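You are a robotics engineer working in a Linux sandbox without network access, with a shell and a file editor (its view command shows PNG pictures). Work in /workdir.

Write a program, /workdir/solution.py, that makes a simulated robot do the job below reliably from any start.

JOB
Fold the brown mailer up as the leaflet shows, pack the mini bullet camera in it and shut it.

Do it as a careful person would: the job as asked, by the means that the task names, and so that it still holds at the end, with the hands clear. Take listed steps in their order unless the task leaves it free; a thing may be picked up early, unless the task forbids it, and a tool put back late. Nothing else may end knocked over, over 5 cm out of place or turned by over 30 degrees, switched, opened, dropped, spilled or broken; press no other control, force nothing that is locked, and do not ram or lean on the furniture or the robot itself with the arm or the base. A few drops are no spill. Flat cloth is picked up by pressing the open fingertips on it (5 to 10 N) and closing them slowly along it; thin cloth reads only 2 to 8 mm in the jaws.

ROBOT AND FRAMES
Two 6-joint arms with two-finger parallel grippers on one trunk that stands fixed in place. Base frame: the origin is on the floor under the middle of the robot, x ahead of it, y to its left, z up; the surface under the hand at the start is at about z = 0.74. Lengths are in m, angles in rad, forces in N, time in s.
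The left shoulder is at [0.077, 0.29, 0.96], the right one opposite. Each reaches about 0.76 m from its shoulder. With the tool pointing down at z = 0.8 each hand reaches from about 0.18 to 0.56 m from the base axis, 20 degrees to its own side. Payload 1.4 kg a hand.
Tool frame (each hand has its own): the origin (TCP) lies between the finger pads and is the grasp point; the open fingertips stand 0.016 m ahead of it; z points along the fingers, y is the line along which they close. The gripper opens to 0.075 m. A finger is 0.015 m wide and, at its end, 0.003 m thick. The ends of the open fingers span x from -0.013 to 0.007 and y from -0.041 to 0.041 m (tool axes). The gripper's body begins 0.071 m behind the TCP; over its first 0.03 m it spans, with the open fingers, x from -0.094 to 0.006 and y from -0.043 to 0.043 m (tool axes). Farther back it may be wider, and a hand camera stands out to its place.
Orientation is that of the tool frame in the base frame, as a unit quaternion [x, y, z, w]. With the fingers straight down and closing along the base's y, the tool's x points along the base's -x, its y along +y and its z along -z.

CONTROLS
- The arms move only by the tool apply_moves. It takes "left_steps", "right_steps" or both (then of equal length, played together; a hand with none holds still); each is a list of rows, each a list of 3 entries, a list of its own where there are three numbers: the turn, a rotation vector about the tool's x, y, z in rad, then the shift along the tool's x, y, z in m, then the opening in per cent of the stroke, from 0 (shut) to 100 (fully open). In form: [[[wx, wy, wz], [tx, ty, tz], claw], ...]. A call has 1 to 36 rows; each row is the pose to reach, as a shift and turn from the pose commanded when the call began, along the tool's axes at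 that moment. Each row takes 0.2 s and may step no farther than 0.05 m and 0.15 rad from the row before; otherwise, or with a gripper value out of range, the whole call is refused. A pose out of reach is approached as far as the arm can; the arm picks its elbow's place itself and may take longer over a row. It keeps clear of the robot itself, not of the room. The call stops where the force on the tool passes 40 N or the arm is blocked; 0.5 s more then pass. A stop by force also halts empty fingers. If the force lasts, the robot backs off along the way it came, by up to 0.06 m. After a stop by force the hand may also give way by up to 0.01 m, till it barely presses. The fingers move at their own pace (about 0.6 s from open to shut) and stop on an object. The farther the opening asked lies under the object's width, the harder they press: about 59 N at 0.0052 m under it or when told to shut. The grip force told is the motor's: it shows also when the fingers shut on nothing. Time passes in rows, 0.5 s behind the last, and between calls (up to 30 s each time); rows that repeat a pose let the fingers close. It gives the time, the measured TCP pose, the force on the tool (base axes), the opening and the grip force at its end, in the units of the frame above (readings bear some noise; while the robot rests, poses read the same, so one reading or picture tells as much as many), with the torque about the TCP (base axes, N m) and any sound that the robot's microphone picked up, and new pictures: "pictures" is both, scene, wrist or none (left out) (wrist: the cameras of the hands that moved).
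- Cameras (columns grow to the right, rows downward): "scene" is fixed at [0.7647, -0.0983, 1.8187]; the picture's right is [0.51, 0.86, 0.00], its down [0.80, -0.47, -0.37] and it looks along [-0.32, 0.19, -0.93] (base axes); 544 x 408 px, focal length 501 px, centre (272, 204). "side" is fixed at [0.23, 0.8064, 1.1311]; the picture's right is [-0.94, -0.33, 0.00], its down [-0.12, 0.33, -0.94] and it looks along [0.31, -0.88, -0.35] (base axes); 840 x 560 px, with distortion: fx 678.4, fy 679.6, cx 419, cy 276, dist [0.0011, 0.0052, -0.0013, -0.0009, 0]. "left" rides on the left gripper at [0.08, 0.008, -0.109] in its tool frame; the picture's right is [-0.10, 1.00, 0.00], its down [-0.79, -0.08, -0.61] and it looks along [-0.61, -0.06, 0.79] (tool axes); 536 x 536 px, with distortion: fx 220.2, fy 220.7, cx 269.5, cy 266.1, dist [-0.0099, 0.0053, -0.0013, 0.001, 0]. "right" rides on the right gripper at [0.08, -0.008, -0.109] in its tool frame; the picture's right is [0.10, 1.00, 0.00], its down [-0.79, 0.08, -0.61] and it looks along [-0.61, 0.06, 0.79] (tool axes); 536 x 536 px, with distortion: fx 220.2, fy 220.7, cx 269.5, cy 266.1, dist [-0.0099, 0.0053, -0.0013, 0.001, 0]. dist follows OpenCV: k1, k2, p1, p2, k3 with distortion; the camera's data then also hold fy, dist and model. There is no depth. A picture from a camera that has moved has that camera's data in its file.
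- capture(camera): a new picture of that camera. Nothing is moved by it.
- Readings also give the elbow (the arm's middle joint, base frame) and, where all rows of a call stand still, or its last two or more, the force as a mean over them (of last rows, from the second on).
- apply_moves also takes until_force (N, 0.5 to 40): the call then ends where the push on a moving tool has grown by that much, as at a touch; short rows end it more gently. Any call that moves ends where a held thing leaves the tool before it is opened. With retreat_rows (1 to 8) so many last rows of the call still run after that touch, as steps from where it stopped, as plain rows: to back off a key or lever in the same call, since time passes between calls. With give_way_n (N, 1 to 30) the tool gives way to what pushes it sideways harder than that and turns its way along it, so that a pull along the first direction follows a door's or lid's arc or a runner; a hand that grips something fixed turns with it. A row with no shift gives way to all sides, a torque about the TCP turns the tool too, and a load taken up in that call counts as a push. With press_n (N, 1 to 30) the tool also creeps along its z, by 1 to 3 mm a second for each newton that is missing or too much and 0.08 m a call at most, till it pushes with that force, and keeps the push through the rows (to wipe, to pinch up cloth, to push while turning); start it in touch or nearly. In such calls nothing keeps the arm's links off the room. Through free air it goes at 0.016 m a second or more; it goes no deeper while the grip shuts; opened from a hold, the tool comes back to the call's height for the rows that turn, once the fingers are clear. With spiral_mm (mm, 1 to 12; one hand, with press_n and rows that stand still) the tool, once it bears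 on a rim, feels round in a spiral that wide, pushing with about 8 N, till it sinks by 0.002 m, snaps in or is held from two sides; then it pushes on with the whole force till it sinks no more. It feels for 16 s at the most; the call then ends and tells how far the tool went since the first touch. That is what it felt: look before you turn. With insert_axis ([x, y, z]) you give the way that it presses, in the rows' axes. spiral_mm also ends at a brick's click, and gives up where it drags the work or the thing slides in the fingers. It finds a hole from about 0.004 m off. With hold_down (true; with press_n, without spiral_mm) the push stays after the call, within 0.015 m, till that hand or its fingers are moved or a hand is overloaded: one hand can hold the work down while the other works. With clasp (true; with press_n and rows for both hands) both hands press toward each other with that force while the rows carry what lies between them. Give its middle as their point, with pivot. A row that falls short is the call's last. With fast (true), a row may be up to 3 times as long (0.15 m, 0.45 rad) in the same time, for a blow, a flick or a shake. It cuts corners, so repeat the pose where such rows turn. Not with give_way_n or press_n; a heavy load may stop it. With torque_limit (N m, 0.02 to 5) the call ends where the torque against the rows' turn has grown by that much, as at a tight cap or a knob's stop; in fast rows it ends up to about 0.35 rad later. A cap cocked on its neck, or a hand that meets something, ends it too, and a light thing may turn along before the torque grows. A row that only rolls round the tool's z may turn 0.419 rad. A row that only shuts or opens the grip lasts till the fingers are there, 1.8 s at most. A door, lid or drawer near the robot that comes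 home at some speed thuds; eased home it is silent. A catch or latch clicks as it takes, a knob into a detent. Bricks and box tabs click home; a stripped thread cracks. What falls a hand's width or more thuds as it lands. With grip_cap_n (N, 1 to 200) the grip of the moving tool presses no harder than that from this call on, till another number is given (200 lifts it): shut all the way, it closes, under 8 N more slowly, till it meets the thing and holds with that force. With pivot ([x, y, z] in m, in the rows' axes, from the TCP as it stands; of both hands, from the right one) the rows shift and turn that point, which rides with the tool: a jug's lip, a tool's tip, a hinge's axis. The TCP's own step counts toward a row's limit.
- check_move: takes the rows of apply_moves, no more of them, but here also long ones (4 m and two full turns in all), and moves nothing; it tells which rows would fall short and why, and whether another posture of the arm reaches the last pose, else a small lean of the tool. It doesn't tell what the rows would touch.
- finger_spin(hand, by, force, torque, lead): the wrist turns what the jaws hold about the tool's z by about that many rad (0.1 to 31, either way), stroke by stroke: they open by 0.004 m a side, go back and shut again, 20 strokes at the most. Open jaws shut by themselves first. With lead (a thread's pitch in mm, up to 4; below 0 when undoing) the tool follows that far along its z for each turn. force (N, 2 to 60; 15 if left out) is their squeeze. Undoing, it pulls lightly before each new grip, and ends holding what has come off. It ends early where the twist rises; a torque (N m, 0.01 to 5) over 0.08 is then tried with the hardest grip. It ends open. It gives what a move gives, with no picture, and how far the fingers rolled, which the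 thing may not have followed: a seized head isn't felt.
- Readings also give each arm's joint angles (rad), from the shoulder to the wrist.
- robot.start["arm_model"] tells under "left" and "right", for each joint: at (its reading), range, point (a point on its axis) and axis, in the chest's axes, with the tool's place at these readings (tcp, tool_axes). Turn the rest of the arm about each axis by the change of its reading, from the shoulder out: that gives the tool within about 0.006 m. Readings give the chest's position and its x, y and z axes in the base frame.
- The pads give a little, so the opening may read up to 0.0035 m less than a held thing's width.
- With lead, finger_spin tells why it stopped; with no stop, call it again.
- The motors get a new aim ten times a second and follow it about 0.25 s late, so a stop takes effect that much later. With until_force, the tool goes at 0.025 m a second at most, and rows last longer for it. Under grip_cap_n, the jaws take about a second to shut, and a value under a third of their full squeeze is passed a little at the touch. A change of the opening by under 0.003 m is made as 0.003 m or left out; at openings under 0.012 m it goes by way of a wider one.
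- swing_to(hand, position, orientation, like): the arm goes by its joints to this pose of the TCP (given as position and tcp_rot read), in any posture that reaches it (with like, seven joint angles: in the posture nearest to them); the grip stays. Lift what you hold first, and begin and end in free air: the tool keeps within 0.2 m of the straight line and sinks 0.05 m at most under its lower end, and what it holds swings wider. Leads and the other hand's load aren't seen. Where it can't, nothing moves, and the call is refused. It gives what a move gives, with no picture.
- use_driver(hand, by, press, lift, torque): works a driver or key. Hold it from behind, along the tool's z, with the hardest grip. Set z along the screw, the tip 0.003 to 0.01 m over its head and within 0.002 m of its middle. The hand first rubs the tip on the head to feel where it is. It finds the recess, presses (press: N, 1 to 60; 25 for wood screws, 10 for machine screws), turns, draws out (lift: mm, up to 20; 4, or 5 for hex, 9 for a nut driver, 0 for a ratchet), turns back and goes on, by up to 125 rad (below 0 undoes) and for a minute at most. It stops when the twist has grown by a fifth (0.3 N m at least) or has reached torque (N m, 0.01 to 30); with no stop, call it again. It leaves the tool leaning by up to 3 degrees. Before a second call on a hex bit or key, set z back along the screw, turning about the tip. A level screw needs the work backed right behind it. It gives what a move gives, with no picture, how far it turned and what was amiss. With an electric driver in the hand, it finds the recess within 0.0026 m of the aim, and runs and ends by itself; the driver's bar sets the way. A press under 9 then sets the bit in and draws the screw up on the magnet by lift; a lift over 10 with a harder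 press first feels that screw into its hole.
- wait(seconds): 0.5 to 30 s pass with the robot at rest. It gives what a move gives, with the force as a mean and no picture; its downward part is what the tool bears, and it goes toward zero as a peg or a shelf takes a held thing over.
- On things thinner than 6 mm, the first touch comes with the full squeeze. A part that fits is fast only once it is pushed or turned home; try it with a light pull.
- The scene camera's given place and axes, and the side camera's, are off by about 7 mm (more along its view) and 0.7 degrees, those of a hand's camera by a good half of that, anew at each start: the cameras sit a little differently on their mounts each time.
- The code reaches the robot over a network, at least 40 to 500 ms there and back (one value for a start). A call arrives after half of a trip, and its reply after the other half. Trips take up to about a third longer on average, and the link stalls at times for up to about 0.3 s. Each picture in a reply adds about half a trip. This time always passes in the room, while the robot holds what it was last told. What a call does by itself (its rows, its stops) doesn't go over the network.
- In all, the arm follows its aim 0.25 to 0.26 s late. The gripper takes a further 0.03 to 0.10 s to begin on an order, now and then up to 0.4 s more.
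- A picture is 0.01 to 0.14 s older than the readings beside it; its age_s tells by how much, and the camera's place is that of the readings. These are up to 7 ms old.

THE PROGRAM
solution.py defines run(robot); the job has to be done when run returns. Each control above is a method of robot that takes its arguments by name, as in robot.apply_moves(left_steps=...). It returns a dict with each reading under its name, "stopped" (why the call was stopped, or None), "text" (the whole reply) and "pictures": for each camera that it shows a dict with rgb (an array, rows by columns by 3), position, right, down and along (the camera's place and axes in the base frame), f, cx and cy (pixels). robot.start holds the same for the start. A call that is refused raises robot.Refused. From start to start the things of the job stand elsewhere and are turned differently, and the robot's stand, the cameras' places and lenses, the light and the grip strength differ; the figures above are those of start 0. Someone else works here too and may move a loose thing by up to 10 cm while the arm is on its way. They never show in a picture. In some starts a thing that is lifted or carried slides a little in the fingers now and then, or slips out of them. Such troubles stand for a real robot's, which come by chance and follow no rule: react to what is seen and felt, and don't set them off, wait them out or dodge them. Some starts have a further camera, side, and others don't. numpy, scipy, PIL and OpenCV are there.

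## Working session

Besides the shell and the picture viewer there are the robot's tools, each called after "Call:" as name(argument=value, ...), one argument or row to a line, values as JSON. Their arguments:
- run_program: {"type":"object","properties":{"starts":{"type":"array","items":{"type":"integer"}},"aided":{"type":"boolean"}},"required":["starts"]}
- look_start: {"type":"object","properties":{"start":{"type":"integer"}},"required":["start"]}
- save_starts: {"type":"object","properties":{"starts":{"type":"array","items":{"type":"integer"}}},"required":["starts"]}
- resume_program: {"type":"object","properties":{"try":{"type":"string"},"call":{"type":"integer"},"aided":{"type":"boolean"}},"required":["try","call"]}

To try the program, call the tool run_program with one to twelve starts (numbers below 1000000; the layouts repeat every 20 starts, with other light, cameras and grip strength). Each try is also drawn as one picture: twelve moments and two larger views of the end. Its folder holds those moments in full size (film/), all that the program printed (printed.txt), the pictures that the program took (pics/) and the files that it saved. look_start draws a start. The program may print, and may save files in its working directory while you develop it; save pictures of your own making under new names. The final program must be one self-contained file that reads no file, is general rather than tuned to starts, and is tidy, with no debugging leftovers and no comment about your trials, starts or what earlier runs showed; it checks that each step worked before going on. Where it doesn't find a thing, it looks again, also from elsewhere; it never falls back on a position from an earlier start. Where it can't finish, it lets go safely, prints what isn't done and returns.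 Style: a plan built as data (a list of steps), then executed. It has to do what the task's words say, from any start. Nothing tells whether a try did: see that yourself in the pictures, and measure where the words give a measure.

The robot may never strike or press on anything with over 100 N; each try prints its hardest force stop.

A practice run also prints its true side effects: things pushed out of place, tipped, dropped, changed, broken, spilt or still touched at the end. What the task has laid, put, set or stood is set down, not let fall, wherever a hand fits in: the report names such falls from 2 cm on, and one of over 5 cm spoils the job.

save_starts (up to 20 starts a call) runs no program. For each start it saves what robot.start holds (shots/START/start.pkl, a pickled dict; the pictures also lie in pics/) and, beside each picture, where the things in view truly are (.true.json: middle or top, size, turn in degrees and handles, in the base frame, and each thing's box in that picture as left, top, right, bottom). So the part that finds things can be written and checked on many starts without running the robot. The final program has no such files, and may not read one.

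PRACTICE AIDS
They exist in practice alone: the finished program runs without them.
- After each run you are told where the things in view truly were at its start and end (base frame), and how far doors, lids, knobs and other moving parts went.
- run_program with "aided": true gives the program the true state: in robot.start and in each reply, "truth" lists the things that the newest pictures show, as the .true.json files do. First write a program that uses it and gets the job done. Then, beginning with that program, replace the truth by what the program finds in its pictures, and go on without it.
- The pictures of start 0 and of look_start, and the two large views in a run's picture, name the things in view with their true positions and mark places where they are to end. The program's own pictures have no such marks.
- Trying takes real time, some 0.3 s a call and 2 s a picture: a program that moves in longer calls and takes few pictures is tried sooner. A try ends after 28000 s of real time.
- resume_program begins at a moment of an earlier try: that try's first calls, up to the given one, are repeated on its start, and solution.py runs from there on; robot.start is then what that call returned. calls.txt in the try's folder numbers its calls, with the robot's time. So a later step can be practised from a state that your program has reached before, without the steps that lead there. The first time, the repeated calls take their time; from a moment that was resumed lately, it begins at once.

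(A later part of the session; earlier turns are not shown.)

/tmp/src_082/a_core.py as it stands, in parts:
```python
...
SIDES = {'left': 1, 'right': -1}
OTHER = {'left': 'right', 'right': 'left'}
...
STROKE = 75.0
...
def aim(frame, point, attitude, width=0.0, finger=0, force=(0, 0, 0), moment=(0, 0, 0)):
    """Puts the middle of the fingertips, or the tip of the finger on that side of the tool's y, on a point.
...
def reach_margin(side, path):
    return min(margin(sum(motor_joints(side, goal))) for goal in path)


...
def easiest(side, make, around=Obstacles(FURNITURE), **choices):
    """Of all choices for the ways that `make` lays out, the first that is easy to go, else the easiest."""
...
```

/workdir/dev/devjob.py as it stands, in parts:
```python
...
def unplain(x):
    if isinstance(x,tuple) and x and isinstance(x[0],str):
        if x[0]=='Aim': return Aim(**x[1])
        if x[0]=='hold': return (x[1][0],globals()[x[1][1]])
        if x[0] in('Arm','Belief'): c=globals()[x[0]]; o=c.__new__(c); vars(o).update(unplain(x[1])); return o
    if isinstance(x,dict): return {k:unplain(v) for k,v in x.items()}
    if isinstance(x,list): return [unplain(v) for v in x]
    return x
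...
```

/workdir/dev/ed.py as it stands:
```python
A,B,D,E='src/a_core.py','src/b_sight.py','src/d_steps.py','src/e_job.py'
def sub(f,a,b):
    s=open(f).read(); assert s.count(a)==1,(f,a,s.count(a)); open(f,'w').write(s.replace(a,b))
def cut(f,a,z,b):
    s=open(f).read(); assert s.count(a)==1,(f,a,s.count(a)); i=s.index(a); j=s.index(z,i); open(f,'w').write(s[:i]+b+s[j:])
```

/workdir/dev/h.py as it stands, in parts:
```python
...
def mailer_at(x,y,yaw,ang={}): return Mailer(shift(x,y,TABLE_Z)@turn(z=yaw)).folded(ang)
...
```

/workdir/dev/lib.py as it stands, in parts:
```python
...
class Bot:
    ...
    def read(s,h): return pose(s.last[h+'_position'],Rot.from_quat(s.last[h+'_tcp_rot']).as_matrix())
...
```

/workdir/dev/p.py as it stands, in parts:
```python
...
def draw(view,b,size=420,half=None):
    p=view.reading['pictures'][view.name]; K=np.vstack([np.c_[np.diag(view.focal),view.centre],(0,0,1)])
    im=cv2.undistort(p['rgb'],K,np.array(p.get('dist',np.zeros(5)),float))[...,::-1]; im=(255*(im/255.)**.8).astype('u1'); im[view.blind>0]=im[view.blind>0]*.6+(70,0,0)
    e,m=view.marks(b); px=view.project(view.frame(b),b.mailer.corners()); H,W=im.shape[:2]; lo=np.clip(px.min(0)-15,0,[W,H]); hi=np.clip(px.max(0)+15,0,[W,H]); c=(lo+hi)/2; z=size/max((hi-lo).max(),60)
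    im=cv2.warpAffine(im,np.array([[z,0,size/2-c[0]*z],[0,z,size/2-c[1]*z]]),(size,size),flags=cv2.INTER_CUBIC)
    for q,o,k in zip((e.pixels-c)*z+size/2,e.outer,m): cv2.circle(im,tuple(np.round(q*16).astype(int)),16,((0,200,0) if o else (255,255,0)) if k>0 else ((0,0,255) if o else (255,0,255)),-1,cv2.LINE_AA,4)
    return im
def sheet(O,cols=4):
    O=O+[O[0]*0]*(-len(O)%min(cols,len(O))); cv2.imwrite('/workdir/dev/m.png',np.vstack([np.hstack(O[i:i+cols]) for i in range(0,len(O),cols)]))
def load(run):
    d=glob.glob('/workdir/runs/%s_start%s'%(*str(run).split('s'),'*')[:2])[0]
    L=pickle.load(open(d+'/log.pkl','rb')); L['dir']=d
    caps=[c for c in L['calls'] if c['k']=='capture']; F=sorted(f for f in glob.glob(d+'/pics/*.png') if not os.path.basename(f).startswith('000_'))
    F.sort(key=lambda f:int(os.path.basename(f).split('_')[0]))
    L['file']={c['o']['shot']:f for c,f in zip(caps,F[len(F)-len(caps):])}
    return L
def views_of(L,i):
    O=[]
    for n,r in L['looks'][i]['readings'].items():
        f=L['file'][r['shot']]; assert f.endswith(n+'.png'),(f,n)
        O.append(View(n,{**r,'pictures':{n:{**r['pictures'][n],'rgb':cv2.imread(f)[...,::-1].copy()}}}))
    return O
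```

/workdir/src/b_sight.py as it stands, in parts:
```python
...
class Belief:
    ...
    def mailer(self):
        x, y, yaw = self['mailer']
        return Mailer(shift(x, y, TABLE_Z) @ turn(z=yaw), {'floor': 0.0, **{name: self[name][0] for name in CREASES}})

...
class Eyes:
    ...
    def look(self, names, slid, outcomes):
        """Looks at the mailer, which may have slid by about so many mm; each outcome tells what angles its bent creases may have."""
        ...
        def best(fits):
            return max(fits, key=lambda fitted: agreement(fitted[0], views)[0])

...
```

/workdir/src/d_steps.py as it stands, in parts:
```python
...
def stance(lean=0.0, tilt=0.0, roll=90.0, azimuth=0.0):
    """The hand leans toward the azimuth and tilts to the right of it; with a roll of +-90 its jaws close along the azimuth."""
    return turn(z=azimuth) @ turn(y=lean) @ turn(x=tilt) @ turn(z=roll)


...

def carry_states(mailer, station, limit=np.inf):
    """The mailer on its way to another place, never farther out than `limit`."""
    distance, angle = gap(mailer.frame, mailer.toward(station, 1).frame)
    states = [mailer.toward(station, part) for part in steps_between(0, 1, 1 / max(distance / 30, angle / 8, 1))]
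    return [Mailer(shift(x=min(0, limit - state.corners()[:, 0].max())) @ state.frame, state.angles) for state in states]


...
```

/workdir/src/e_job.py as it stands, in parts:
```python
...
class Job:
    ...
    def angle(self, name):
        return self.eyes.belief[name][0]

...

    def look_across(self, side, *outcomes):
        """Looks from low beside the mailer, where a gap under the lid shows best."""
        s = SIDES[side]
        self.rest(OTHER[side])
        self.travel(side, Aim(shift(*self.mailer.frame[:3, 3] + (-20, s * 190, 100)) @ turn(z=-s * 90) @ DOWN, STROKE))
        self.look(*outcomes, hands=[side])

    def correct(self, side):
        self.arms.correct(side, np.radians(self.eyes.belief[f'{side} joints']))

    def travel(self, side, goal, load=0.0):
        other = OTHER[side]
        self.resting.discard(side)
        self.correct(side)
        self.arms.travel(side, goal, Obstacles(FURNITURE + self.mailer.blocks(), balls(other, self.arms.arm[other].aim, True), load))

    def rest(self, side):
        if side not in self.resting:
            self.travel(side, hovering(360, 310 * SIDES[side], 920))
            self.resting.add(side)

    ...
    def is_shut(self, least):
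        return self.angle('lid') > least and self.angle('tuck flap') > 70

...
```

View /workdir/dev/m.png

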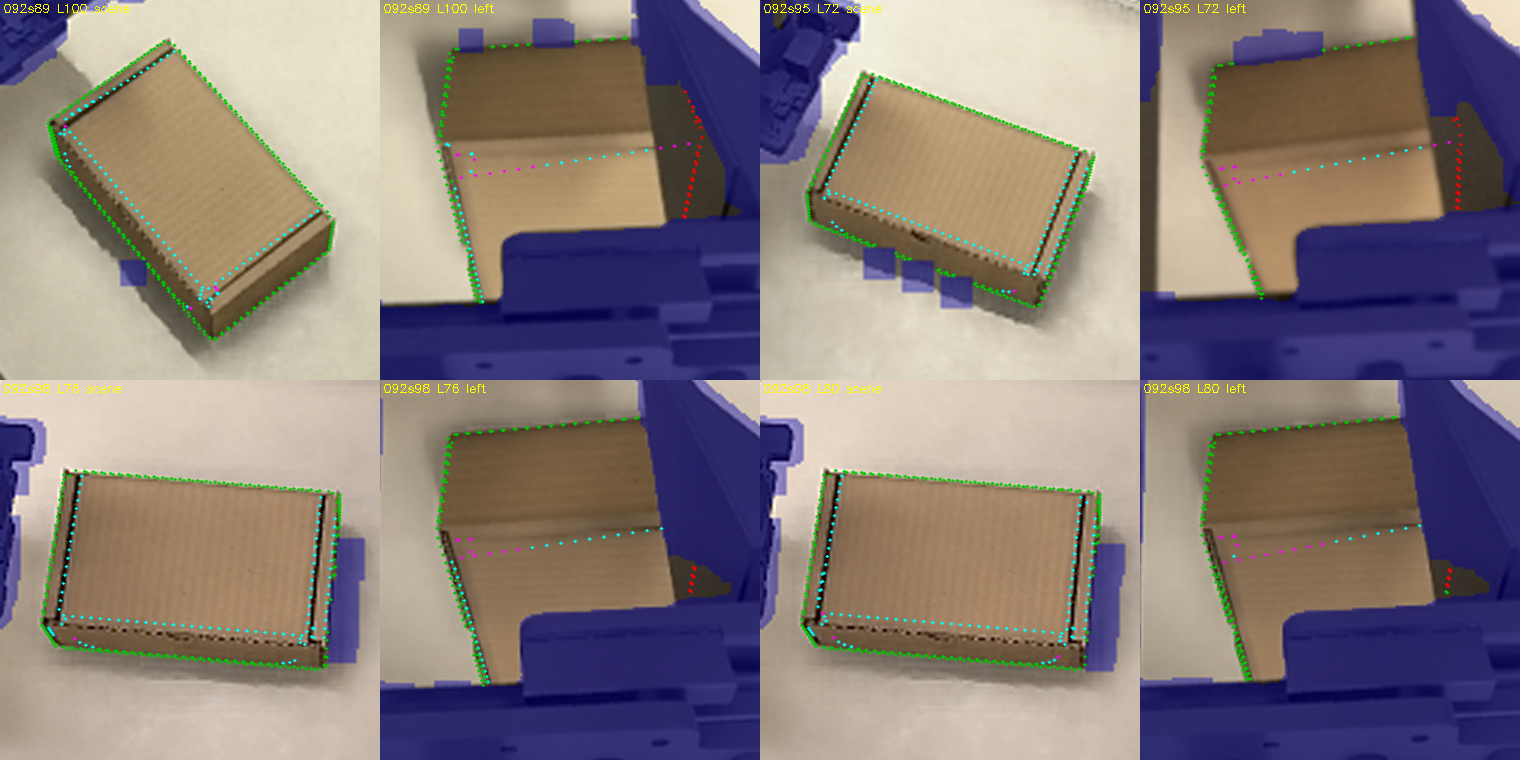

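```bash
cd /workdir && sed -n 140,497p src/a_core.py
```

```text
    frame: np.ndarray
    angles: dict = field(default_factory=lambda: dict.fromkeys(PANELS, 0.0))

    def carried(self, name):
        """Takes points of the flat blank to where this panel has carried them, in the base frame."""
        panel = PANELS[name]
        if panel.parent is None:
            return self.frame
        return self.crease(name) @ turn(y=-self.angles[name]) @ inverse(panel.crease)

    def crease(self, name):
        return self.carried(PANELS[name].parent) @ PANELS[name].crease

    def face(self, name):
        """The crease's frame, turned with its panel."""
        return self.crease(name) @ turn(y=-self.angles[name])

    def folded(self, angles):
        return Mailer(self.frame, {**self.angles, **angles})

    def toward(self, station, part):
        """The mailer so far on its way to a station (x, y, heading) on the table."""
        first = np.r_[self.frame[:2, 3], heading(self.frame)]
        x, y, yaw = first + part * (station - first)
        return Mailer(shift(x, y, TABLE_Z) @ turn(z=yaw), self.angles)

    def spring(self, name, angle):
        """The moment that bends a crease from where it rests to this angle."""
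        rest = self.angles[name]
        farthest = max(angle, rest / KEPT + ELASTIC)
        return PANELS[name].strength * (angle - max(rest, set_by(angle))) / (farthest - set_by(farthest))

    def blocks(self):
        return [(self.face(name), (*panel.bounds[0], -CARD / 2), (*panel.bounds[1], CARD / 2)) if panel.parent else
                (self.frame, (*panel.bounds[0], 0), (*panel.bounds[1], CARD)) for name, panel in PANELS.items()]

    def corners(self):
        return np.vstack([place(self.carried(name), np.c_[panel.outline, np.full(len(panel.outline), CARD / 2)])
                          for name, panel in PANELS.items()])


# ---------------------------------------------------------------- the arms

DOWN = rigid(axes=np.diag([-1.0, 1.0, -1.0]))
TIP = np.array([-2.0, 0.0, 16.0])
WRIST = np.array([-44.0, 0.0, -166.3])
HAND = np.array([*product((-80, -44, -8), (-30, 0, 30), (-85,), (16,)), *product((-58, -30), (-44, 44), (-95,), (12,)),
                 (-44, 0, -130, 35), (-44, 0, -166, 36), (30, 0, -120, 9), (55, 0, -120, 9), (88, 0, -118, 23)], float)
FINGERS = np.array([(-2, 0, 10, 7), (-5, 0, -8, 10), (-10, 0, -28, 14), (-20, 0, -52, 18)], float)
FURNITURE = [(np.eye(4), (-2000, -2000, 0), (2000, 2000, TABLE_Z)), (np.eye(4), (-200, -480, 0), (165, 480, 895))]
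STROKE = 75.0
ZERO = np.array([0, 0, 1, 1, 1, 0]) * np.pi / 2
LOWER = np.array([-2.583, -1.535, 0.4, -1.535, 0.035, -2.059])
UPPER = np.array([3.019, 2.059, 3.054, 1.535, 3.106, 2.059])
STIFFNESS = np.array([80, 80, 80, 10, 10, 10]) * 1000.0     # N mm / rad
SAG = 3.0                           # how far the readings sink under a firm press
DEAD_BAND = np.array([4, 13, 9, 9, 9, 5.5]) / 1000
DETOURS = sorted(product((0, -50, -100, 50), (0, 60, 130), (0, 30, 70, 120)), key=np.linalg.norm)      # ahead, outward, up


def chain(side, joints):
    """The tool's frame, and a point and the direction of each joint's axis."""
    s = SIDES[side]
    points = [(60, 919), (80, 960), (80, 1224), (325, 1284), (325, 1210), (325, 1210)]
    axes = [(0, 0, -s), (0, 1, 0), (0, 1, 0), (0, 1, 0), (s, 0, 0), (0, 0, s)]
    frame, lines = np.eye(4), []
    for (x, z), axis, angle in zip(points, np.array(axes), np.degrees(joints - ZERO)):
        lines.append((place(frame, (x, 300 * s, z)), frame[:3, :3] @ axis))
        frame = frame @ shift(x, 300 * s, z) @ turn(*axis * angle) @ shift(-x, -300 * s, -z)
    return frame @ shift(281, 300 * s, 1043.7) @ DOWN, *np.swapaxes(lines, 0, 1)


def forward(side, joints):
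    """The tool's frame and its Jacobian."""
    tool, points, axes = chain(side, joints)
    return tool, np.vstack([np.cross(axes, tool[:3, 3] - points).T, axes.T])


def backward(side, tool):
    """The joint angles for a tool frame; the elbow's is out of its range where the arm is too short."""
    s = SIDES[side]
    x, y, z = place(tool, WRIST) - (60, 300 * s, 960)
    azimuth = np.arctan2(y, x)
    m = turn(z=-np.degrees(azimuth)) @ tool @ DOWN
    pitch, lean, roll = np.arctan2(m[0, 2], m[2, 2]), -np.arcsin(m[1, 2]), np.arctan2(m[1, 0], m[1, 1])
    out, up = np.hypot(x, y) - 20 + 74 * np.sin(pitch), z + 74 * np.cos(pitch)
    upper, fore, crank = 264, np.hypot(245, 60), np.arctan2(245, 60)
    bend = np.arccos(np.clip((out ** 2 + up ** 2 - upper ** 2 - fore ** 2) / (2 * upper * fore), -1, 1))
    shoulder = np.arctan2(out, up) - np.arctan2(fore * np.sin(bend), upper + fore * np.cos(bend))
    return ZERO + (-s * azimuth, shoulder, bend - crank, pitch - shoulder - bend + crank, s * lean, s * roll)


def margin(joints):
    return min((joints - LOWER).min(), (UPPER - joints).min())


@dataclass
class Aim:
    """Where a hand truly is to be, how far open, and what it presses with there (base axes)."""
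    tool: np.ndarray
    width: float = 0.0
    force: np.ndarray = field(default_factory=lambda: np.zeros(3))
    moment: np.ndarray = field(default_factory=lambda: np.zeros(3))     # about the TCP, N mm

    def toward(self, other, part):
        mixed = [a + part * (b - a) for a, b in
                 [(self.width, other.width), (self.force, other.force), (self.moment, other.moment)]]
        return Aim(between(self.tool, other.tool, part), *mixed)

    def moved(self, x=0.0, y=0.0, z=0.0):
        return Aim(shift(x, y, z) @ self.tool, self.width)

    def drawn_back(self, distance):
        return Aim(self.tool @ shift(z=-distance), self.width)

    def opened(self, width):
        return replace(self, width=width)

    def pushing(self, force):
        return Aim(self.tool, self.width, force, np.cross(self.tool[:3, :3] @ TIP, force))


def aim(frame, point, attitude, width=0.0, finger=0, force=(0, 0, 0), moment=(0, 0, 0)):
    """Puts the middle of the fingertips, or the tip of the finger on that side of the tool's y, on a point.

    All is given in `frame`; `attitude` turns the hand from pointing down that frame's z.
    """
    tip = TIP + (0, finger * width / 2, 0)
    tool = frame @ shift(*point) @ attitude @ DOWN @ shift(*-tip)
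    force = frame[:3, :3] @ force
    return Aim(tool, width, force, frame[:3, :3] @ moment + np.cross(tool[:3, :3] @ tip, force))


def motor_joints(side, goal, offsets=0.0):
    """The joint angles that reach an aim, and how far beyond them the soft joints must be told to go."""
    joints = backward(side, goal.tool)
    return joints - offsets, forward(side, joints)[1].T @ np.r_[goal.force, goal.moment] / STIFFNESS


def reach_margin(side, path):
    return min(margin(sum(motor_joints(side, goal))) for goal in path)


def within_reach(side, goal):
    """The aim, with the hand turned about its fingertips as far as the joints need."""
    tool = goal.tool
    for _ in range(12):
        tool = chain(side, np.clip(backward(side, tool), LOWER + 0.03, UPPER - 0.03))[0]
        tool = shift(*place(goal.tool, TIP) - place(tool, TIP)) @ tool
    return replace(goal, tool=tool)


def balls(side, goal, fingers=False):
    """The arm as balls (x, y, z, radius)."""
    _, points, axes = chain(side, backward(side, goal.tool))
    own = np.vstack([HAND] + [FINGERS + (0, s * goal.width / 2, 0, 0) for s in (-1, 1) if fingers])
    links = [*np.linspace(points[2], points[3], 6), points[4] + SIDES[side] * 45 * axes[4], points[4] + SIDES[side] * 72 * axes[4]]
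    return np.vstack([np.c_[place(goal.tool, own[:, :3]), own[:, 3]], np.c_[links, np.full(len(links), 35)]])


@dataclass
class Obstacles:
    blocks: list            # (frame, low corner, high corner)
    arm: np.ndarray = field(default_factory=lambda: np.zeros((0, 4)))
    load: float = 0.0       # the radius of what the moving hand holds

    def room(self, side, path, fingers=False):
        """How far the arm keeps from them on a path."""
        own = np.vstack([balls(side, goal, fingers) for goal in path] + [(*goal.tool[:3, 3], self.load) for goal in path if self.load])
        rooms = [np.linalg.norm(own[:, :3] - ball[:3], axis=1) - ball[3] - 10 for ball in self.arm]
        for frame, low, high in self.blocks:
            points = place(inverse(frame), own[:, :3])
            rooms.append(np.linalg.norm(points - np.clip(points, low, high), axis=1))
        return (np.min(rooms, axis=0) - own[:, 3]).min()

    def ease(self, side, path, fingers=False):
        """Above 1 where a path is well within reach and clear, below 0 where it cannot be gone."""
        return min(reach_margin(side, path) / 0.15, self.room(side, path, fingers) / 15)


def easiest(side, make, around=Obstacles(FURNITURE), **choices):
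    """Of all choices for the ways that `make` lays out, the first that is easy to go, else the easiest."""
    best = (-0.5, None)
    for values in product(*choices.values()):
        choice = dict(zip(choices, values))
        score = around.ease(side, sum(make(**choice).values(), []))
        if score > best[0]:
            best = (score, choice)
        if score >= 1:
            break
    if best[1] is None:
        raise Trouble(f'the {side} arm cannot get there')
    return best[1]


def read_tool(reading, side):
    return rigid(np.multiply(reading[f'{side}_position'], 1000), Rotation.from_quat(reading[f'{side}_tcp_rot']).as_matrix())


class Arm:
    """Turns aims into commands: it allows for the joints' offsets, softness and friction."""

    def __init__(self, side, reading):
        self.side = side
        self.offsets = np.zeros(6)      # true minus read joint angles
        self.rest_at(reading)

    def rest_at(self, reading):
        self.commanded = read_tool(reading, self.side)
        self.joints = backward(self.side, self.commanded)
        self.drag = np.zeros(6)         # the way each joint last moved
        self.aim = Aim(forward(self.side, self.joints + self.offsets)[0], reading[f'{self.side}_width'] * 1000)

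    def command_for(self, goal):
        joints, give = motor_joints(self.side, goal, self.offsets)
        self.drag = np.clip(self.drag + (joints - self.joints) / 0.002, -1, 1)
        self.joints, self.aim = joints, goal
        return forward(self.side, np.clip(joints + give + DEAD_BAND * self.drag, LOWER + 0.004, UPPER - 0.004))[0]

    def row(self, command, width):
        step = inverse(self.commanded) @ command
        return [np.radians(rotvec(step)).tolist(), (step[:3, 3] / 1000).tolist(), float(np.clip(100 * width / STROKE, 0, 100))]


class Arms:
    def __init__(self, robot):
        self.robot = robot
        self.reading = robot.start
        self.clicks = 0
        self.arm = {side: Arm(side, robot.start) for side in SIDES}

    def width(self, side):
        return self.reading[f'{side}_width'] * 1000

    def tool(self, side):
        """Where the tool truly is, as far as the readings tell."""
        return forward(side, backward(side, read_tool(self.reading, side)) + self.arm[side].offsets)[0]

    def miss(self, side):
        """How far the fingertips are from their aim."""
        return np.linalg.norm(place(self.arm[side].aim.tool, TIP) - place(self.tool(side), TIP))

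    def correct(self, side, offsets):
        """Takes over new joint offsets; the hand stays where it is."""
        arm = self.arm[side]
        arm.offsets, arm.aim = offsets, replace(arm.aim, tool=chain(side, arm.joints + offsets)[0])

    def move(self, side, path, pace=20.0, rest=1, grip=None):
        """Takes a hand through a list of aims, at about `pace` mm a row."""
        arm = self.arm[side]
        goals, last = [], arm.aim
        for goal in path:
            distance, angle = gap(last.tool, goal.tool)
            count = int(np.ceil(max(distance / pace, angle / (2 + pace / 5), np.linalg.norm(goal.force - last.force) / 4,
                                    abs(goal.width - last.width) / (2 * pace), 1)))
            goals += [last.toward(goal, (i + 1) / count) for i in range(count)]
            last = goal
        if reach_margin(side, goals) < -0.12:
            raise Trouble(f'the {side} arm cannot reach')
        goals += [last] * rest
        rows, command = [], arm.commanded
        for number, goal in enumerate(goals):
            start, command = command, arm.command_for(goal)
            distance, angle = gap(start, command)
            count = int(np.ceil(max(distance / 47, angle / 8.3, 1)))
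            rows += [(between(start, command, (i + 1) / count), goal.width, number) for i in range(count)]
        for first in range(0, len(rows), 36):
            part = rows[first:first + 36]
            options = {f'{side}_steps': [arm.row(command, width) for command, width, _ in part]}
            if grip:
                options['grip_cap_n'] = grip
            self.reading = self.robot.apply_moves(**options)
            arm.commanded = part[-1][0]
            self.clicks += self.reading['text'].count('click')
            stop = self.reading['stopped']
            if stop:
                self.take_up(side)
            if stop and 'left the tool' in stop:
                row = min(map(int, re.findall(r'row (\d+)', stop) + [len(part)]))
                return self.move(side, goals[part[row - 1][2]:], pace=40, rest=0)
            if stop:
                raise Trouble(f'the {side} arm was {stop}')
            if any(float(metres) > 0.02 for metres in re.findall(r'short by (\d+\.\d+) m', self.reading['text'])):
                raise Trouble(f'the {side} arm fell short')

    def take_up(self, side):
        """A stop leaves both hands where they are; the other one takes up its push again."""
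        held = self.arm[OTHER[side]].aim
        for arm in self.arm.values():
            arm.rest_at(self.reading)
        if np.any(held.force):
            self.move(OTHER[side], [held])

    def settle(self, side, most=10.0, rounds=3, tolerance=2.0):
        """Pushes on, with up to `most` N, till the hand has truly reached its aim."""
        arm = self.arm[side]
        for _ in range(rounds):
            goal = arm.aim
            if self.miss(side) < tolerance:
                return
            joints = backward(side, goal.tool)
            missing = joints - backward(side, self.tool(side))
            loaded = missing * arm.drag > 0
            arm.drag = np.where(np.abs(missing) > 0.002, np.sign(missing), arm.drag)
            load = np.r_[goal.force, goal.moment] + np.linalg.solve(forward(side, joints)[1].T, STIFFNESS * missing * loaded)
            load *= most / max(most, np.linalg.norm(load[:3]))
            self.move(side, [replace(goal, force=load[:3], moment=load[3:])])

    def follow(self, side, path, most):
        """Goes from aim to aim and settles at each; the push found at one is kept for the next."""
        force, moment = np.zeros((2, 3))
        for goal in path:
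            self.move(side, [replace(goal, force=goal.force + force, moment=goal.moment + moment)], pace=10)
            self.settle(side, most, 2)
            force, moment = self.arm[side].aim.force - goal.force, self.arm[side].aim.moment - goal.moment

    def press(self, side, goal):
        """Sets the fingertips down at an aim, and only then builds up its force. Tells how much higher they met something."""
        free = Aim(goal.tool, goal.width)
        self.move(side, [free.moved(z=9)], pace=15, rest=0)
        self.settle(side, 3, 1)
        self.move(side, [free.moved(z=-6)], pace=5)
        higher = np.clip((self.tool(side) - goal.tool)[2, 3] - SAG, -10, 6)
        self.move(side, [replace(goal, tool=shift(z=higher) @ goal.tool)])
        return higher

    def withdraw(self, side):
        """Opens a hand a little and draws it back and up, as far as it will go."""
        free = Aim(self.tool(side), min(self.width(side) + 20, STROKE))
        for distance in (0, 20, 45):
            with suppress(Trouble):
                self.move(side, [within_reach(side, free.drawn_back(distance).moved(z=distance / 3))], pace=12)

    def travel(self, side, goal, around):
        """Goes to an aim through free air, by the joints, with the least detour that keeps clear."""
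        here = self.arm[side].aim
        first, last = (backward(side, end.tool) for end in (here, goal))
        count = int(np.ceil(max(gap(here.tool, goal.tool)[0] / 30, np.abs(last - first).max() / 0.12, 4)))
        parts = np.arange(1, count) / count
        direct = [Aim(forward(side, first + part * (last - first))[0], here.toward(goal, part).width) for part in parts]
        enough, best = min(1, around.ease(side, [here, goal], fingers=True)) - 0.05, (-np.inf, None)
        for x, y, z in DETOURS:
            path = [step.moved(*sin(180 * part) ** 0.7 * np.array([x, SIDES[side] * y, z])) for step, part in zip(direct, parts)]
            best = max(best, (around.ease(side, path, fingers=True), path), key=lambda pair: pair[0])
            if best[0] >= enough:
                break
        if best[0] < min(enough, 0):
            raise Trouble(f'the {side} arm finds no free way')
        self.move(side, best[1] + [goal], pace=45)
        self.anchor(side)

    def anchor(self, side):
        """Rows are relative to the last command; where the readings show that it was lost, it is given anew."""
        arm = self.arm[side]
        joints = backward(side, arm.commanded)
        if np.any(np.abs(backward(side, read_tool(self.reading, side)) - joints) > 2 * DEAD_BAND):
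            self.reading = self.robot.swing_to(hand=side, position=(arm.commanded[:3, 3] / 1000).tolist(), like=np.insert(joints, 2, 0).tolist(),
                                               orientation=Rotation.from_matrix(arm.commanded[:3, :3]).as_quat().tolist())
```

```bash
cd /workdir && sed -n 1,75p src/d_steps.py; cat dev/build.py; cat dev/devjob.py
```

```text
# ---------------------------------------------------------------- the hands' ways

FINGER = 3.0        # the thickness of a fingertip
SIDE_CREASES = ('outer wall', 'wall top', 'inner wall')
FREE_AHEAD = 550.0  # the leaflet stands beyond this
BLADE = np.vstack([np.linspace((tip, y, 16), (root, 2 * y, -71), 40) for tip, root in [(5, 6), (-9, -60)] for y in (-FINGER, FINGER)])


def stance(lean=0.0, tilt=0.0, roll=90.0, azimuth=0.0):
    """The hand leans toward the azimuth and tilts to the right of it; with a roll of +-90 its jaws close along the azimuth."""
    return turn(z=azimuth) @ turn(y=lean) @ turn(x=tilt) @ turn(z=roll)


def steps_between(first, last, step):
    return np.linspace(first, last, int(np.ceil(abs(last - first) / step)) + 1)


def pinch_ways(mailer, name, along, flip, lean, tilt, press, dip=4.0):
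    """Bends a flap up with one hand: one fingertip stands behind the crease, the other takes the edge, and the hand rolls."""
    crease, length, angle = mailer.crease(name), PANELS[name].length, mailer.angles[name]
    inset = min(STROKE - 7 - length * cos(angle), 28)
    level = -dip if length * sin(angle) < 6 else 2

    def pinch(roll, width, push=0.0, lift=0.0):
        return aim(crease, (-inset, along, CARD / 2 + lift), stance(-roll, tilt, 90 * flip), width, flip, (0, 0, -push))

    depth = length * sin(angle - max(level, -2)) - inset * sin(level)
    rolling = []
    for roll in steps_between(level, lean, 0.6):
        slope = np.degrees(np.arcsin(min((depth + inset * sin(roll)) / length, 0.8)))
        rolling.append(pinch(roll, length * cos(slope) + inset * cos(roll), press - max(roll, 0) / 8).opened(0))
    return {'above': [pinch(level, STROKE, lift=20 + length * sin(angle))],
            'land': [pinch(level, STROKE, press)],
            'shut': rolling[:1], 'roll': rolling[1:], 'unroll': [pinch(lean / 2, STROKE, 14)],
            'leave': [pinch(0, STROKE, 4), pinch(0, STROKE, lift=length + 10)]}


@dataclass
class Grip:
    """How a hand holds a panel by its edge: where its fingertips are, and how it is tilted in the panel's plane."""
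    side: str
    panel: str
    out: float
    along: float = 0.0
    tilt: float = 0.0
    flip: int = 1

    def on(self, mailer, width=0.0, press=0.0, moment=np.zeros(3)):
        face = mailer.face(self.panel)
        return aim(face, (self.out, self.along, 0), stance(90, self.tilt, 90 * self.flip), width,
                   force=face[2, :3] * -press, moment=moment @ face[:3, :3])


def bearing(state, name, out, along, attitude, push=0.0, width=0.0, finger=0):
    """A finger bears on a flap's outer face, its tip behind the point (out, along); `attitude` is in the mailer's frame."""
    face = state.face(name)
    point = place(inverse(state.frame) @ face, (out, along, 0))
    tool = aim(state.frame, point, attitude, width, finger).tool
    blade = BLADE * (1, 0.5 if finger else 1, 1) + (0, finger * (width + FINGER) / 2, 0)
    own, (low, high) = place(inverse(face) @ tool, blade), PANELS[name].bounds
    over = np.all((own[:, :2] > low) & (own[:, :2] < high), axis=1)
    tool = shift(*-face[:3, 2] * (own[over, 2].max() + CARD / 2)) @ tool
    tool = shift(z=max(0, TABLE_Z + 4 - place(tool, blade)[:, 2].min())) @ tool
    force = face[:3, 2] * push
    return Aim(tool, width, force, np.cross(tool[:3, :3] @ (TIP + (0, finger * width / 2, 0)), force))


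def floor_ways(mailer, side, u=15.0, v=45.0, tilt=30.0, lean=0.0, press=25.0):
    """The shut fingers press the floor down, from the hand's own side."""
    s = SIDES[side]

    def at(push=0.0):
        return aim(mailer.frame, (u, s * v, CARD), stance(lean, -s * tilt, -90 * s), force=(0, 0, -push))

    return {'above': [at().moved(z=70).drawn_back(20)], 'land': [at(press)], 'leave': [at(), at().moved(z=70).drawn_back(30)]}
"""build.py ["key=value, ..."] [state.pkl] [experiment.py]: makes a dev solution.py;  build.py final: the tidy one"""
import sys,glob,py_compile,pickle
src='\n\n'.join(open(f).read() for f in sorted(glob.glob('/workdir/src/*.py')))
if sys.argv[1:]!=['final']:
    st=[open(a,'rb').read() for a in sys.argv[2:] if a.endswith('.pkl')]; st=st[0] if st else None
    if st: print('resume at call',pickle.loads(st)['n'])
    src+='\n\n'+open('/workdir/dev/devjob.py').read()+'\nOPT.update(dict(%s))\nSTATE=%r\n'%(sys.argv[1] if len(sys.argv)>1 else '',st)
    src+=''.join(open(a).read() for a in sys.argv[2:] if a.endswith('.py'))
open('/workdir/solution.py','w').write(src)
py_compile.compile('/workdir/solution.py',doraise=True)
# ================================================================ development wrapper
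import pickle,time,traceback,sys
OPT=dict(oracle=False,first=0,last=99,peek=(),split=99,cams=('side',),noside=False)
def short(n): return ''.join(w[0] for w in n.split())
def fmt(v,d=0): return ' '.join('%.*f'%(d,x) for x in np.ravel(v)).replace('-0 ','0 ')
def why(side,ways,around=None):
    around=around or Obstacles(FURNITURE); o=[]
    for k,p in ways.items():
        Q=np.array([sum(motor_joints(side,g)) for g in p]); M=np.minimum(Q-LOWER,UPPER-Q); i,j=np.unravel_index(M.argmin(),M.shape)
        o.append('%s[%d] j%d%s %.2f r%.0f'%(k,i,j+1,'+' if UPPER[j]-Q[i,j]<Q[i,j]-LOWER[j] else '-',M[i,j],around.room(side,p)))
    return ' | '.join(o)
class Dev:
    out=None
    def __init__(s,r): s.r=r; s.n=0; s.log=[]; s.looks=[]; s.start=r.start; s.Refused=r.Refused; s.truth={}; s.item=None; s.step=-1; s.take(r.start); s.shots=0
    def say(s,*a): print(*a,file=s.out,flush=True)
    def take(s,o):
        for t in o.get('truth',[]):
            n=t['name'].replace('brown mailer ','')
            if n=='brown mailer': s.truth['mailer']=np.array([t['centre'][0]*1e3,t['centre'][1]*1e3,(t['yaw']+270)%360-180]); s.z=t['centre'][2]*1e3
            elif 'now' in t: s.truth[n]=np.array([t['now']]); s.fresh.add(n)
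            elif 'camera' in n: s.item=t
    fresh=set(); z=741
    def __getattr__(s,k):
        f=getattr(s.r,k)
        def g(**a):
            s.n+=1; o=f(**a)
            if o.get('pictures') or k=='capture': s.take(o); s.shots+=1
            o2={x:y for x,y in o.items() if x!='pictures'}; o2['shot']=s.shots; o2['pictures']={n:{x:y for x,y in p.items() if x!='rgb'} for n,p in o.get('pictures',{}).items()}
            s.last=o2; s.log.append(dict(n=s.n,k=k,a=a,o=o2,step=s.step))
            for l in o['text'].split('\n'):
                if any(w in l for w in('click','thud','crack','sound','HIT')): s.say('   heard #%d:'%s.n,l[:100])
            if o.get('stopped'): s.say('   stop #%d:'%s.n,o['stopped'][:100])
            return o
        return g
    def state(s): return ' '.join('%s=%.0f'%(short(n),s.truth[n][0]) for n in CREASES if n in s.truth and abs(s.truth[n][0]-s.shown.get(n,0))>1.5 and not s.shown.update({n:s.truth[n][0]}))+' @'+fmt(s.truth.get('mailer',[]))+(' z%.0f'%s.z if s.z>742.5 else '')
    shown={}
def plain(x):
    if isinstance(x,Aim): return ('Aim',vars(x))
    if isinstance(x,(Arm,Belief)): return (type(x).__name__,plain(vars(x)))
    if isinstance(x,dict): return {k:plain(v) for k,v in x.items()}
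    if isinstance(x,list): return [plain(v) for v in x]
    if isinstance(x,tuple) and len(x)==2 and callable(x[1]): return ('hold',(x[0],x[1].__name__))
    return x
def unplain(x):
    if isinstance(x,tuple) and x and isinstance(x[0],str):
        if x[0]=='Aim': return Aim(**x[1])
        if x[0]=='hold': return (x[1][0],globals()[x[1][1]])
        if x[0] in('Arm','Belief'): c=globals()[x[0]]; o=c.__new__(c); vars(o).update(unplain(x[1])); return o
    if isinstance(x,dict): return {k:unplain(v) for k,v in x.items()}
    if isinstance(x,list): return [unplain(v) for v in x]
    return x
def instrument(job,D):
    E,A=job.eyes,job.arms; look,take,move,item=E.look,E.take,A.move,E.item
    def take2(names):
        D.fresh=set(); D.taken={}
        for n in names:
            v=take([n]); D.taken[n]=(v[0] if v else None,{**{k:x for k,x in A.reading.items() if k not in('truth','text')},**D.last})
        E.views={n:v for n,(v,_) in D.taken.items() if v}; return list(E.views.values())
    def look2(names,slid,bent,*a):
        before=plain(E.belief); t=time.process_time(); ok=True
        try: look(names,slid,bent,*a)
        except Trouble:
            ok=False
            if not OPT['oracle']: raise
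        finally:
            b=E.belief; T=D.truth; err={n:b[n][0]-T[n][0] for n in CREASES if n in T and n in D.fresh}; bad={n:e for n,e in err.items() if abs(e)>3}
            D.looks.append(dict(step=D.step,n=D.n,before=before,after=plain(b),slid=slid,bent=bent,truth=dict(T),fresh=set(D.fresh),item=D.item,readings={n:r for n,(v,r) in D.taken.items()}))
            D.say('  L%d #%d %s q%.2f %.0fs |'%(len(D.looks)-1,D.n,''.join(n[0] for n in names),agreement(b,list(E.views.values()))[1] if E.views else 1,time.process_time()-t),D.state() if T else ' '.join('%s=%.0f'%(short(n),b[n][0]) for n in CREASES if abs(b[n][0])>3)+' @'+fmt(b['mailer']),
                  ('| d '+fmt(b['mailer']-T['mailer'])+' '+' '.join('%s%+.0f'%(short(n),e) for n,e in bad.items())) if T else '','' if ok else 'UNCLEAR')
            if OPT['oracle']:
                for n,e in bad.items():
                    if abs(e)>5: E.belief=E.belief.changed(n,T[n]); E.belief.loosen(n,2)
                if np.abs(b['mailer']-T['mailer']).max()>22: E.belief=E.belief.changed('mailer',T['mailer']); D.say('   POSE FIXED')
    def item2(*a):
        F=item(*a); t=D.item
        D.looks.append(dict(step=D.step,n=D.n,after=plain(E.belief),item=t,args=a,readings={n:r for n,(v,r) in D.taken.items()}))
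        D.say('  I%d item'%(len(D.looks)-1),None if F is None else fmt([*F[:2,3],heading(F)]),'true',t and fmt([*np.multiply(t['centre'],1e3),t['yaw']])); return F
    def move2(side,path,*a,**k):
        if D.step in OPT['peek'] and len(path)>OPT['split']:
            n=OPT['split']
            for i in range(0,len(path),n): move2(side,path[i:i+n],*a,**{**k,**({'rest':0} if i+n<len(path) else {})})
            return
        move(side,path,*a,**k)
        if D.step in OPT['peek'] and k.get('pace')!=45:
            for c in OPT['cams']: D.capture(camera=side if c=='hand' else c)
            I=inverse(job.mailer.frame); T=I@A.tool(side); C=I@A.arm[side].aim.tool; r=A.reading
            D.say('    #%d %s'%(D.n,side[0]),'tip',fmt(place(T,TIP)),'err',fmt(place(T,TIP)-place(C,TIP)),'F',fmt(I[:3,:3]@r.get(side+'_mean force',r[side+'_contact_force'])),'w%.0f g%.0f |'%(A.width(side),r[side+'_grip_force']),D.state())
    E.take,E.look,E.item,A.move=take2,look2,item2,move2
    rec=job.recover
    def rec2():
        D.say('   RECOVER #%d'%D.n,repr(sys.exc_info()[1])[9:150]); rec()
    job.recover=rec2
    def wrap(i,step):
        def done(j):
            if D.step!=i and D.out:
                pickle.dump(plain(dict(n=D.n,step=i,truth=D.truth,belief=E.belief,fixed=E.fixed,arm=A.arm,job={k:v for k,v in vars(j).items() if k not in('arms','eyes') and not callable(v)})),open('state_%d_%d.pkl'%(i,D.n),'wb'))
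            if D.step!=i: D.say('S%d #%d %s'%(i,D.n,step.goal))
            D.step=i; return step.done(j)
        def act(j,h):
            try: step.act(j,h)
            except Exception as e:
                if i==0: D.say('   TROUBLE #%d'%D.n,repr(e)[:200])
                raise
        return replace(step,done=done,act=act)
    return [wrap(i,s) for i,s in enumerate(PLAN)]
def run(robot):
    D=Dev(robot); D.out=open('dev.txt','w'); job=Job(D); first=OPT['first']
    if OPT['noside'] is True or OPT['noside']=='half' and robot.start['pictures']['scene']['rgb'].sum()%2: job.eyes.fixed=['scene']; D.say('NOSIDE')
    if STATE:
        st=unplain(pickle.loads(STATE)); D.n=st['n']; D.truth=st['truth']; job.eyes.belief=st['belief']; job.eyes.fixed=st['fixed']; job.arms.arm=st['arm']; vars(job).update(st['job']); first=OPT['first'] or st['step']
    plan=instrument(job,D); plan=[s if i>=first else replace(s,done=lambda j,s=s:D.step<0 or s.done(j)) for i,s in enumerate(plan)][:OPT['last']+1]
    try:
        left=execute(job,plan)
        if 'experiment' in globals(): experiment(job,D)
        D.say('END',[s.goal for s in left][:1]); print('left',[s.goal for s in left][:1]); job.back_off()
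    except Exception: D.say(traceback.format_exc()[-900:]); print('exception at step',D.step)
    finally: pickle.dump(dict(calls=D.log,looks=D.looks),open('log.pkl','wb'))
def mark(j,D,i=99):
    pickle.dump(plain(dict(n=D.n,step=i,truth=D.truth,belief=j.eyes.belief,fixed=j.eyes.fixed,arm=j.arms.arm,job={k:v for k,v in vars(j).items() if k not in('arms','eyes') and not callable(v)})),open('state_%d_%d.pkl'%(i,D.n),'wb')); D.say('MARK',D.n)
def tell(job,D,side,tag,cam='side'):
    D.capture(camera=side if cam=='hand' else cam); A=job.arms; I=inverse(job.mailer.frame); T=I@A.tool(side); C=I@A.arm[side].aim.tool; r=A.reading
    D.say('    #%d %s'%(D.n,tag),'tip',fmt(place(T,TIP)),'err',fmt(place(T,TIP)-place(C,TIP)),'F',fmt(I[:3,:3]@r[side+'_contact_force']),'w%.1f g%.0f |'%(A.width(side),r[side+'_grip_force']),fmt([D.truth[f'{side} {n}'] for n in SIDE_CREASES],1),D.state())
```

```bash
cd /workdir && python3 - <<'E'
exec(open('dev/ed.py').read())
cut(E,"    def look_across(self","    def correct(self",'''    def look_across(self, side, *outcomes):
        """Looks from low beside the mailer, where a gap under the lid shows best."""
        make = partial(view_ways, self.mailer, side)
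        self.rest(OTHER[side])
        self.travel(side, *make(**easiest(side, make, tilt=(30, 20, 10, 0)))['above'])
        self.look(*outcomes, hands=[side])

''')
sub(D,'''def carry_states(''','''def view_ways(mailer, side, tilt):
    """The hand's camera has the whole lid before it, between the open fingers."""
    s = SIDES[side]
    return {'above': [aim(mailer.frame, (0, s * (170 - 1.5 * tilt), 125), stance(0, -s * tilt, -90 * s), STROKE)]}


def carry_states(''')
E
cat > dev/t2.py <<'E'
exec(open('/workdir/dev/h.py').read())
for st in ((425,20,-2),(445,0,8),(400,45,-9),(460,-20,15),(390,60,-20)):
    m=mailer_at(*st)
    print(st,[round(reach_margin('left',view_ways(m,'left',t)['above']),2) for t in (30,20,10,0)])
E
python3 dev/t2.py; ls runs/092_start87/ runs/092_start98 | grep -E "state_2[345]|runs"; for r in 87 89 95 98 83 84; do ls runs/092_start$r/state_2[45]*; grep -c NOSIDE runs/092_start$r/dev.txt; done
```

```text
(425, 20, -2) [np.float64(0.66), np.float64(0.59), np.float64(0.52), np.float64(0.47)]
(445, 0, 8) [np.float64(0.81), np.float64(0.68), np.float64(0.56), np.float64(0.45)]
(400, 45, -9) [np.float64(0.55), np.float64(0.54), np.float64(0.52), np.float64(0.5)]
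(460, -20, 15) [np.float64(0.91), np.float64(0.73), np.float64(0.57), np.float64(0.43)]
(390, 60, -20) [np.float64(0.29), np.float64(0.35), np.float64(0.4), np.float64(0.45)]
runs/092_start87/:
state_23_648.pkl
state_24_661.pkl
state_24_746.pkl
state_24_758.pkl
state_24_769.pkl
state_24_780.pkl
state_25_734.pkl
state_25_746.pkl
state_25_758.pkl
state_25_769.pkl
state_25_780.pkl
runs/092_start98:
state_23_463.pkl
state_24_474.pkl
state_24_547.pkl
state_24_556.pkl
state_24_565.pkl
state_24_575.pkl
state_25_538.pkl
state_25_547.pkl
state_25_556.pkl
state_25_565.pkl
state_25_575.pkl
runs/092_start87/state_24_661.pkl
runs/092_start87/state_24_746.pkl
runs/092_start87/state_24_758.pkl
runs/092_start87/state_24_769.pkl
runs/092_start87/state_24_780.pkl
runs/092_start87/state_25_734.pkl
runs/092_start87/state_25_746.pkl
runs/092_start87/state_25_758.pkl
runs/092_start87/state_25_769.pkl
runs/092_start87/state_25_780.pkl
0
runs/092_start89/state_24_617.pkl
runs/092_start89/state_24_695.pkl
runs/092_start89/state_24_704.pkl
runs/092_start89/state_24_713.pkl
runs/092_start89/state_24_724.pkl
runs/092_start89/state_25_685.pkl
runs/092_start89/state_25_695.pkl
runs/092_start89/state_25_704.pkl
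runs/092_start89/state_25_713.pkl
runs/092_start89/state_25_724.pkl
1
runs/092_start95/state_24_455.pkl
runs/092_start95/state_25_556.pkl
1
runs/092_start98/state_24_474.pkl
runs/092_start98/state_24_547.pkl
runs/092_start98/state_24_556.pkl
runs/092_start98/state_24_565.pkl
runs/092_start98/state_24_575.pkl
runs/092_start98/state_25_538.pkl
runs/092_start98/state_25_547.pkl
runs/092_start98/state_25_556.pkl
runs/092_start98/state_25_565.pkl
runs/092_start98/state_25_575.pkl
1
runs/092_start83/state_24_542.pkl
runs/092_start83/state_24_629.pkl
runs/092_start83/state_24_641.pkl
runs/092_start83/state_24_652.pkl
runs/092_start83/state_24_663.pkl
runs/092_start83/state_25_618.pkl
runs/092_start83/state_25_629.pkl
runs/092_start83/state_25_641.pkl
runs/092_start83/state_25_652.pkl
runs/092_start83/state_25_663.pkl
0
runs/092_start84/state_24_493.pkl
runs/092_start84/state_25_560.pkl
1
```

```bash
cd /workdir && python3 - <<'E'
exec(open('dev/ed.py').read())
cut(E,"        make = partial(view_ways","        self.look(*outcomes, hands=[side])",'''        s = SIDES[side]
        self.rest(OTHER[side])
        self.travel(side, aim(self.mailer.frame, (0, s * 125, 125), stance(0, -s * 30, -s * 90), STROKE))
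''')
cut(D,"def view_ways(","def carry_states(","")
sub(E,"self.angle('tuck flap') > 70","self.angle('tuck flap') > 60")
E
python3 dev/build.py "noside=True" runs/092_start98/state_24_474.pkl
```

```text
resume at call 474
```

Call:
resume_program(
  try="092_start98",
  call=474,
  aided=true,
)

```text
start 98: the program ran to its end; ended at 1020 s after 76 calls; force stops 0; side effects: none; picture: runs/093_start98/film.png
truly, at the start (base frame, m): brown mailer middle [0.321, 0.131, 0.741], turned -60.0 degrees; mini bullet camera middle [0.376, -0.156, 0.761], turned -177.0 degrees; brown mailer inside top [0.324, 0.133, 0.743], turned -60.0 degrees; brown mailer left back ear middle [0.335, 0.27, 0.741], turned to 0.0 degrees (shut 90.0, open 0.0); brown mailer left outer wall middle [0.26, 0.237, 0.741], turned to -0.0 degrees (shut 90.0, open 0.0); brown mailer left wall top middle [0.244, 0.265, 0.741], turned to 0.0 degrees (shut 90.0, open 0.0); brown mailer back wall middle [0.393, 0.172, 0.741], turned to -0.0 degrees (shut 90.0, open 0.0); brown mailer left inner wall middle [0.228, 0.293, 0.741], turned to 0.0 degrees (shut 90.0, open 0.0); brown mailer left lid wing middle [0.413, 0.302, 0.741], turned to 0.0 degrees (shut 90.0, open 0.0); brown mailer left front ear middle [0.194, 0.189, 0.741], turned to -0.0 degrees (shut 90.0, open 0.0); brown mailer lid middle [0.464, 0.212, 0.741], turned to -0.0 degrees (shut 90.0, open 0.0); brown mailer front wall middle [0.249, 0.09, 0.741], turned to 0.0 degrees (shut 90.0, open 0.0); brown mailer right back ear middle [0.448, 0.073, 0.741], turned to 0.0 degrees (shut 90.0, open 0.0); brown mailer tuck flap middle [0.531, 0.251, 0.741], turned to -0.0 degrees (shut 90.0, open 0.0);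 brown mailer right outer wall middle [0.382, 0.024, 0.741], turned to -0.0 degrees (shut 90.0, open 0.0); brown mailer right lid wing middle [0.515, 0.123, 0.741], turned to 0.0 degrees (shut 90.0, open 0.0)
truly, at the end (base frame, m): brown mailer middle [0.412, 0.014, 0.741], turned -91.0 degrees; mini bullet camera middle [0.416, 0.011, 0.764], turned -8.0 degrees; brown mailer inside top [0.416, 0.014, 0.743], turned -91.0 degrees; brown mailer left wall top middle [0.414, 0.104, 0.8], turned to 84.9 degrees (shut 90.0, open 0.0); brown mailer left front ear middle [0.383, 0.105, 0.769], turned to 89.5 degrees (shut 90.0, open 0.0); brown mailer left outer wall middle [0.414, 0.108, 0.771], turned to 89.5 degrees (shut 90.0, open 0.0); brown mailer left inner wall middle [0.414, 0.101, 0.772], turned to 94.4 degrees (shut 90.0, open 0.0); brown mailer left lid wing middle [0.414, 0.097, 0.776], turned to 89.0 degrees (shut 90.0, open 0.0); brown mailer left back ear middle [0.444, 0.104, 0.769], turned to 89.5 degrees (shut 90.0, open 0.0); brown mailer right wall top middle [0.411, -0.076, 0.799], turned to 92.9 degrees (shut 90.0, open 0.0); brown mailer right front ear middle [0.38, -0.075, 0.769], turned to 89.5 degrees (shut 90.0, open 0.0); brown mailer right outer wall middle [0.411, -0.079, 0.771], turned to 89.5 degrees (shut 90.0, open 0.0); brown mailer right inner wall middle [0.411, -0.072, 0.771], turned to 86.4 degrees (shut 90.0, open 0.0); brown mailer right lid wing middle [0.412, -0.068, 0.776], turned to 88.9 degrees (shut 90.0, open 0.0); brown mailer right back ear middle [0.441, -0.076, 0.769], turned to 89.5 degrees (shut 90.0, open 0.0); brown mailer lid middle [0.413, 0.014, 0.797], turned to 91.2 degrees (shut 90.0, open 0.0)
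truly, parts that move: brown mailer left back ear turns from 90 (shut) to 0 (open) degrees: 0 at the start, 0 to 159.3 on the way, 89.5 at the end; brown mailer left outer wall turns from 90 (shut) to 0 (open) degrees: -0 at the start, -1.9 to 90.2 on the way, 89.5 at the end; brown mailer left wall top turns from 90 (shut) to 0 (open) degrees: 0 at the start, 0 to 95.1 on the way, 84.9 at the end; brown mailer back wall turns from 90 (shut) to 0 (open) degrees: -0 at the start, -0 to 129.9 on the way, 91.2 at the end; brown mailer left inner wall turns from 90 (shut) to 0 (open) degrees: 0 at the start, 0 to 108.3 on the way, 94.4 at the end; brown mailer left lid wing turns from 90 (shut) to 0 (open) degrees: 0 at the start, -13.5 to 163.1 on the way, 89 at the end; brown mailer left front ear turns from 90 (shut) to 0 (open) degrees: -0 at the start, -41 to 157.1 on the way, 89.5 at the end; brown mailer lid turns from 90 (shut) to 0 (open) degrees: -0 at the start, -17.6 to 91.3 on the way, 91.2 at the end
left []
```

```bash
cd /workdir && cat runs/093_start98/dev.txt | tail -20; python3 - <<'E'
exec(open('/workdir/dev/p.py').read())
L=load('093s98'); O=[]
for i,l in list(enumerate(L['looks']))[-4:]:
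    if any(b.get('lid',0)>80 for b in l['bent']):
        for v in views_of(L,i): O.append(draw(v,unplain(l['after']),380))
sheet(O,4)
E
```

```text
NOSIDE
S24 #474 lower the lid with its flaps inside
  L0 #480 sl q0.98 0s | fw=89 bw=90 l=-4 tf=49 lfe=90 lbe=90 low=90 lwt=85 liw=94 llw=89 rfe=90 rbe=90 row=90 rwt=86 riw=93 rlw=88 @416 13 -2 | d -2 7 1  
  L1 #501 slr q0.97 2s | bw=91 l=15 tf=139 @413 13 -1 | d -1 7 1 l+3 
  L2 #504 sr q0.97 0s |  @413 13 -1 | d -1 7 1 l+3 
  L3 #510 sl q0.94 0s | rwt=94 riw=86 @413 13 -1 | d -1 7 1 l+3 rwt-8 riw+8 rlw-3 
  L4 #528 slr q0.87 1s | l=76 tf=126 @412 14 -1 | d -3 7 2 tf-16 rwt-8 riw+8 rlw-3 
  L5 #536 sl q0.98 1s | l=77 tf=100 @412 14 -1 | d -2 7 1 tf-12 rwt-7 riw+8 rlw-3 
S25 #536 press the lid home
  L6 #539 sl q0.97 0s |  @412 14 -1 | d -2 7 1 l+4 tf-11 rwt-7 rlw-3 
  L7 #545 sl q0.98 1s | l=91 tf=88 @412 14 -1 | d -2 7 1 l-4 rwt-7 riw+8 rlw-4 
END []
```

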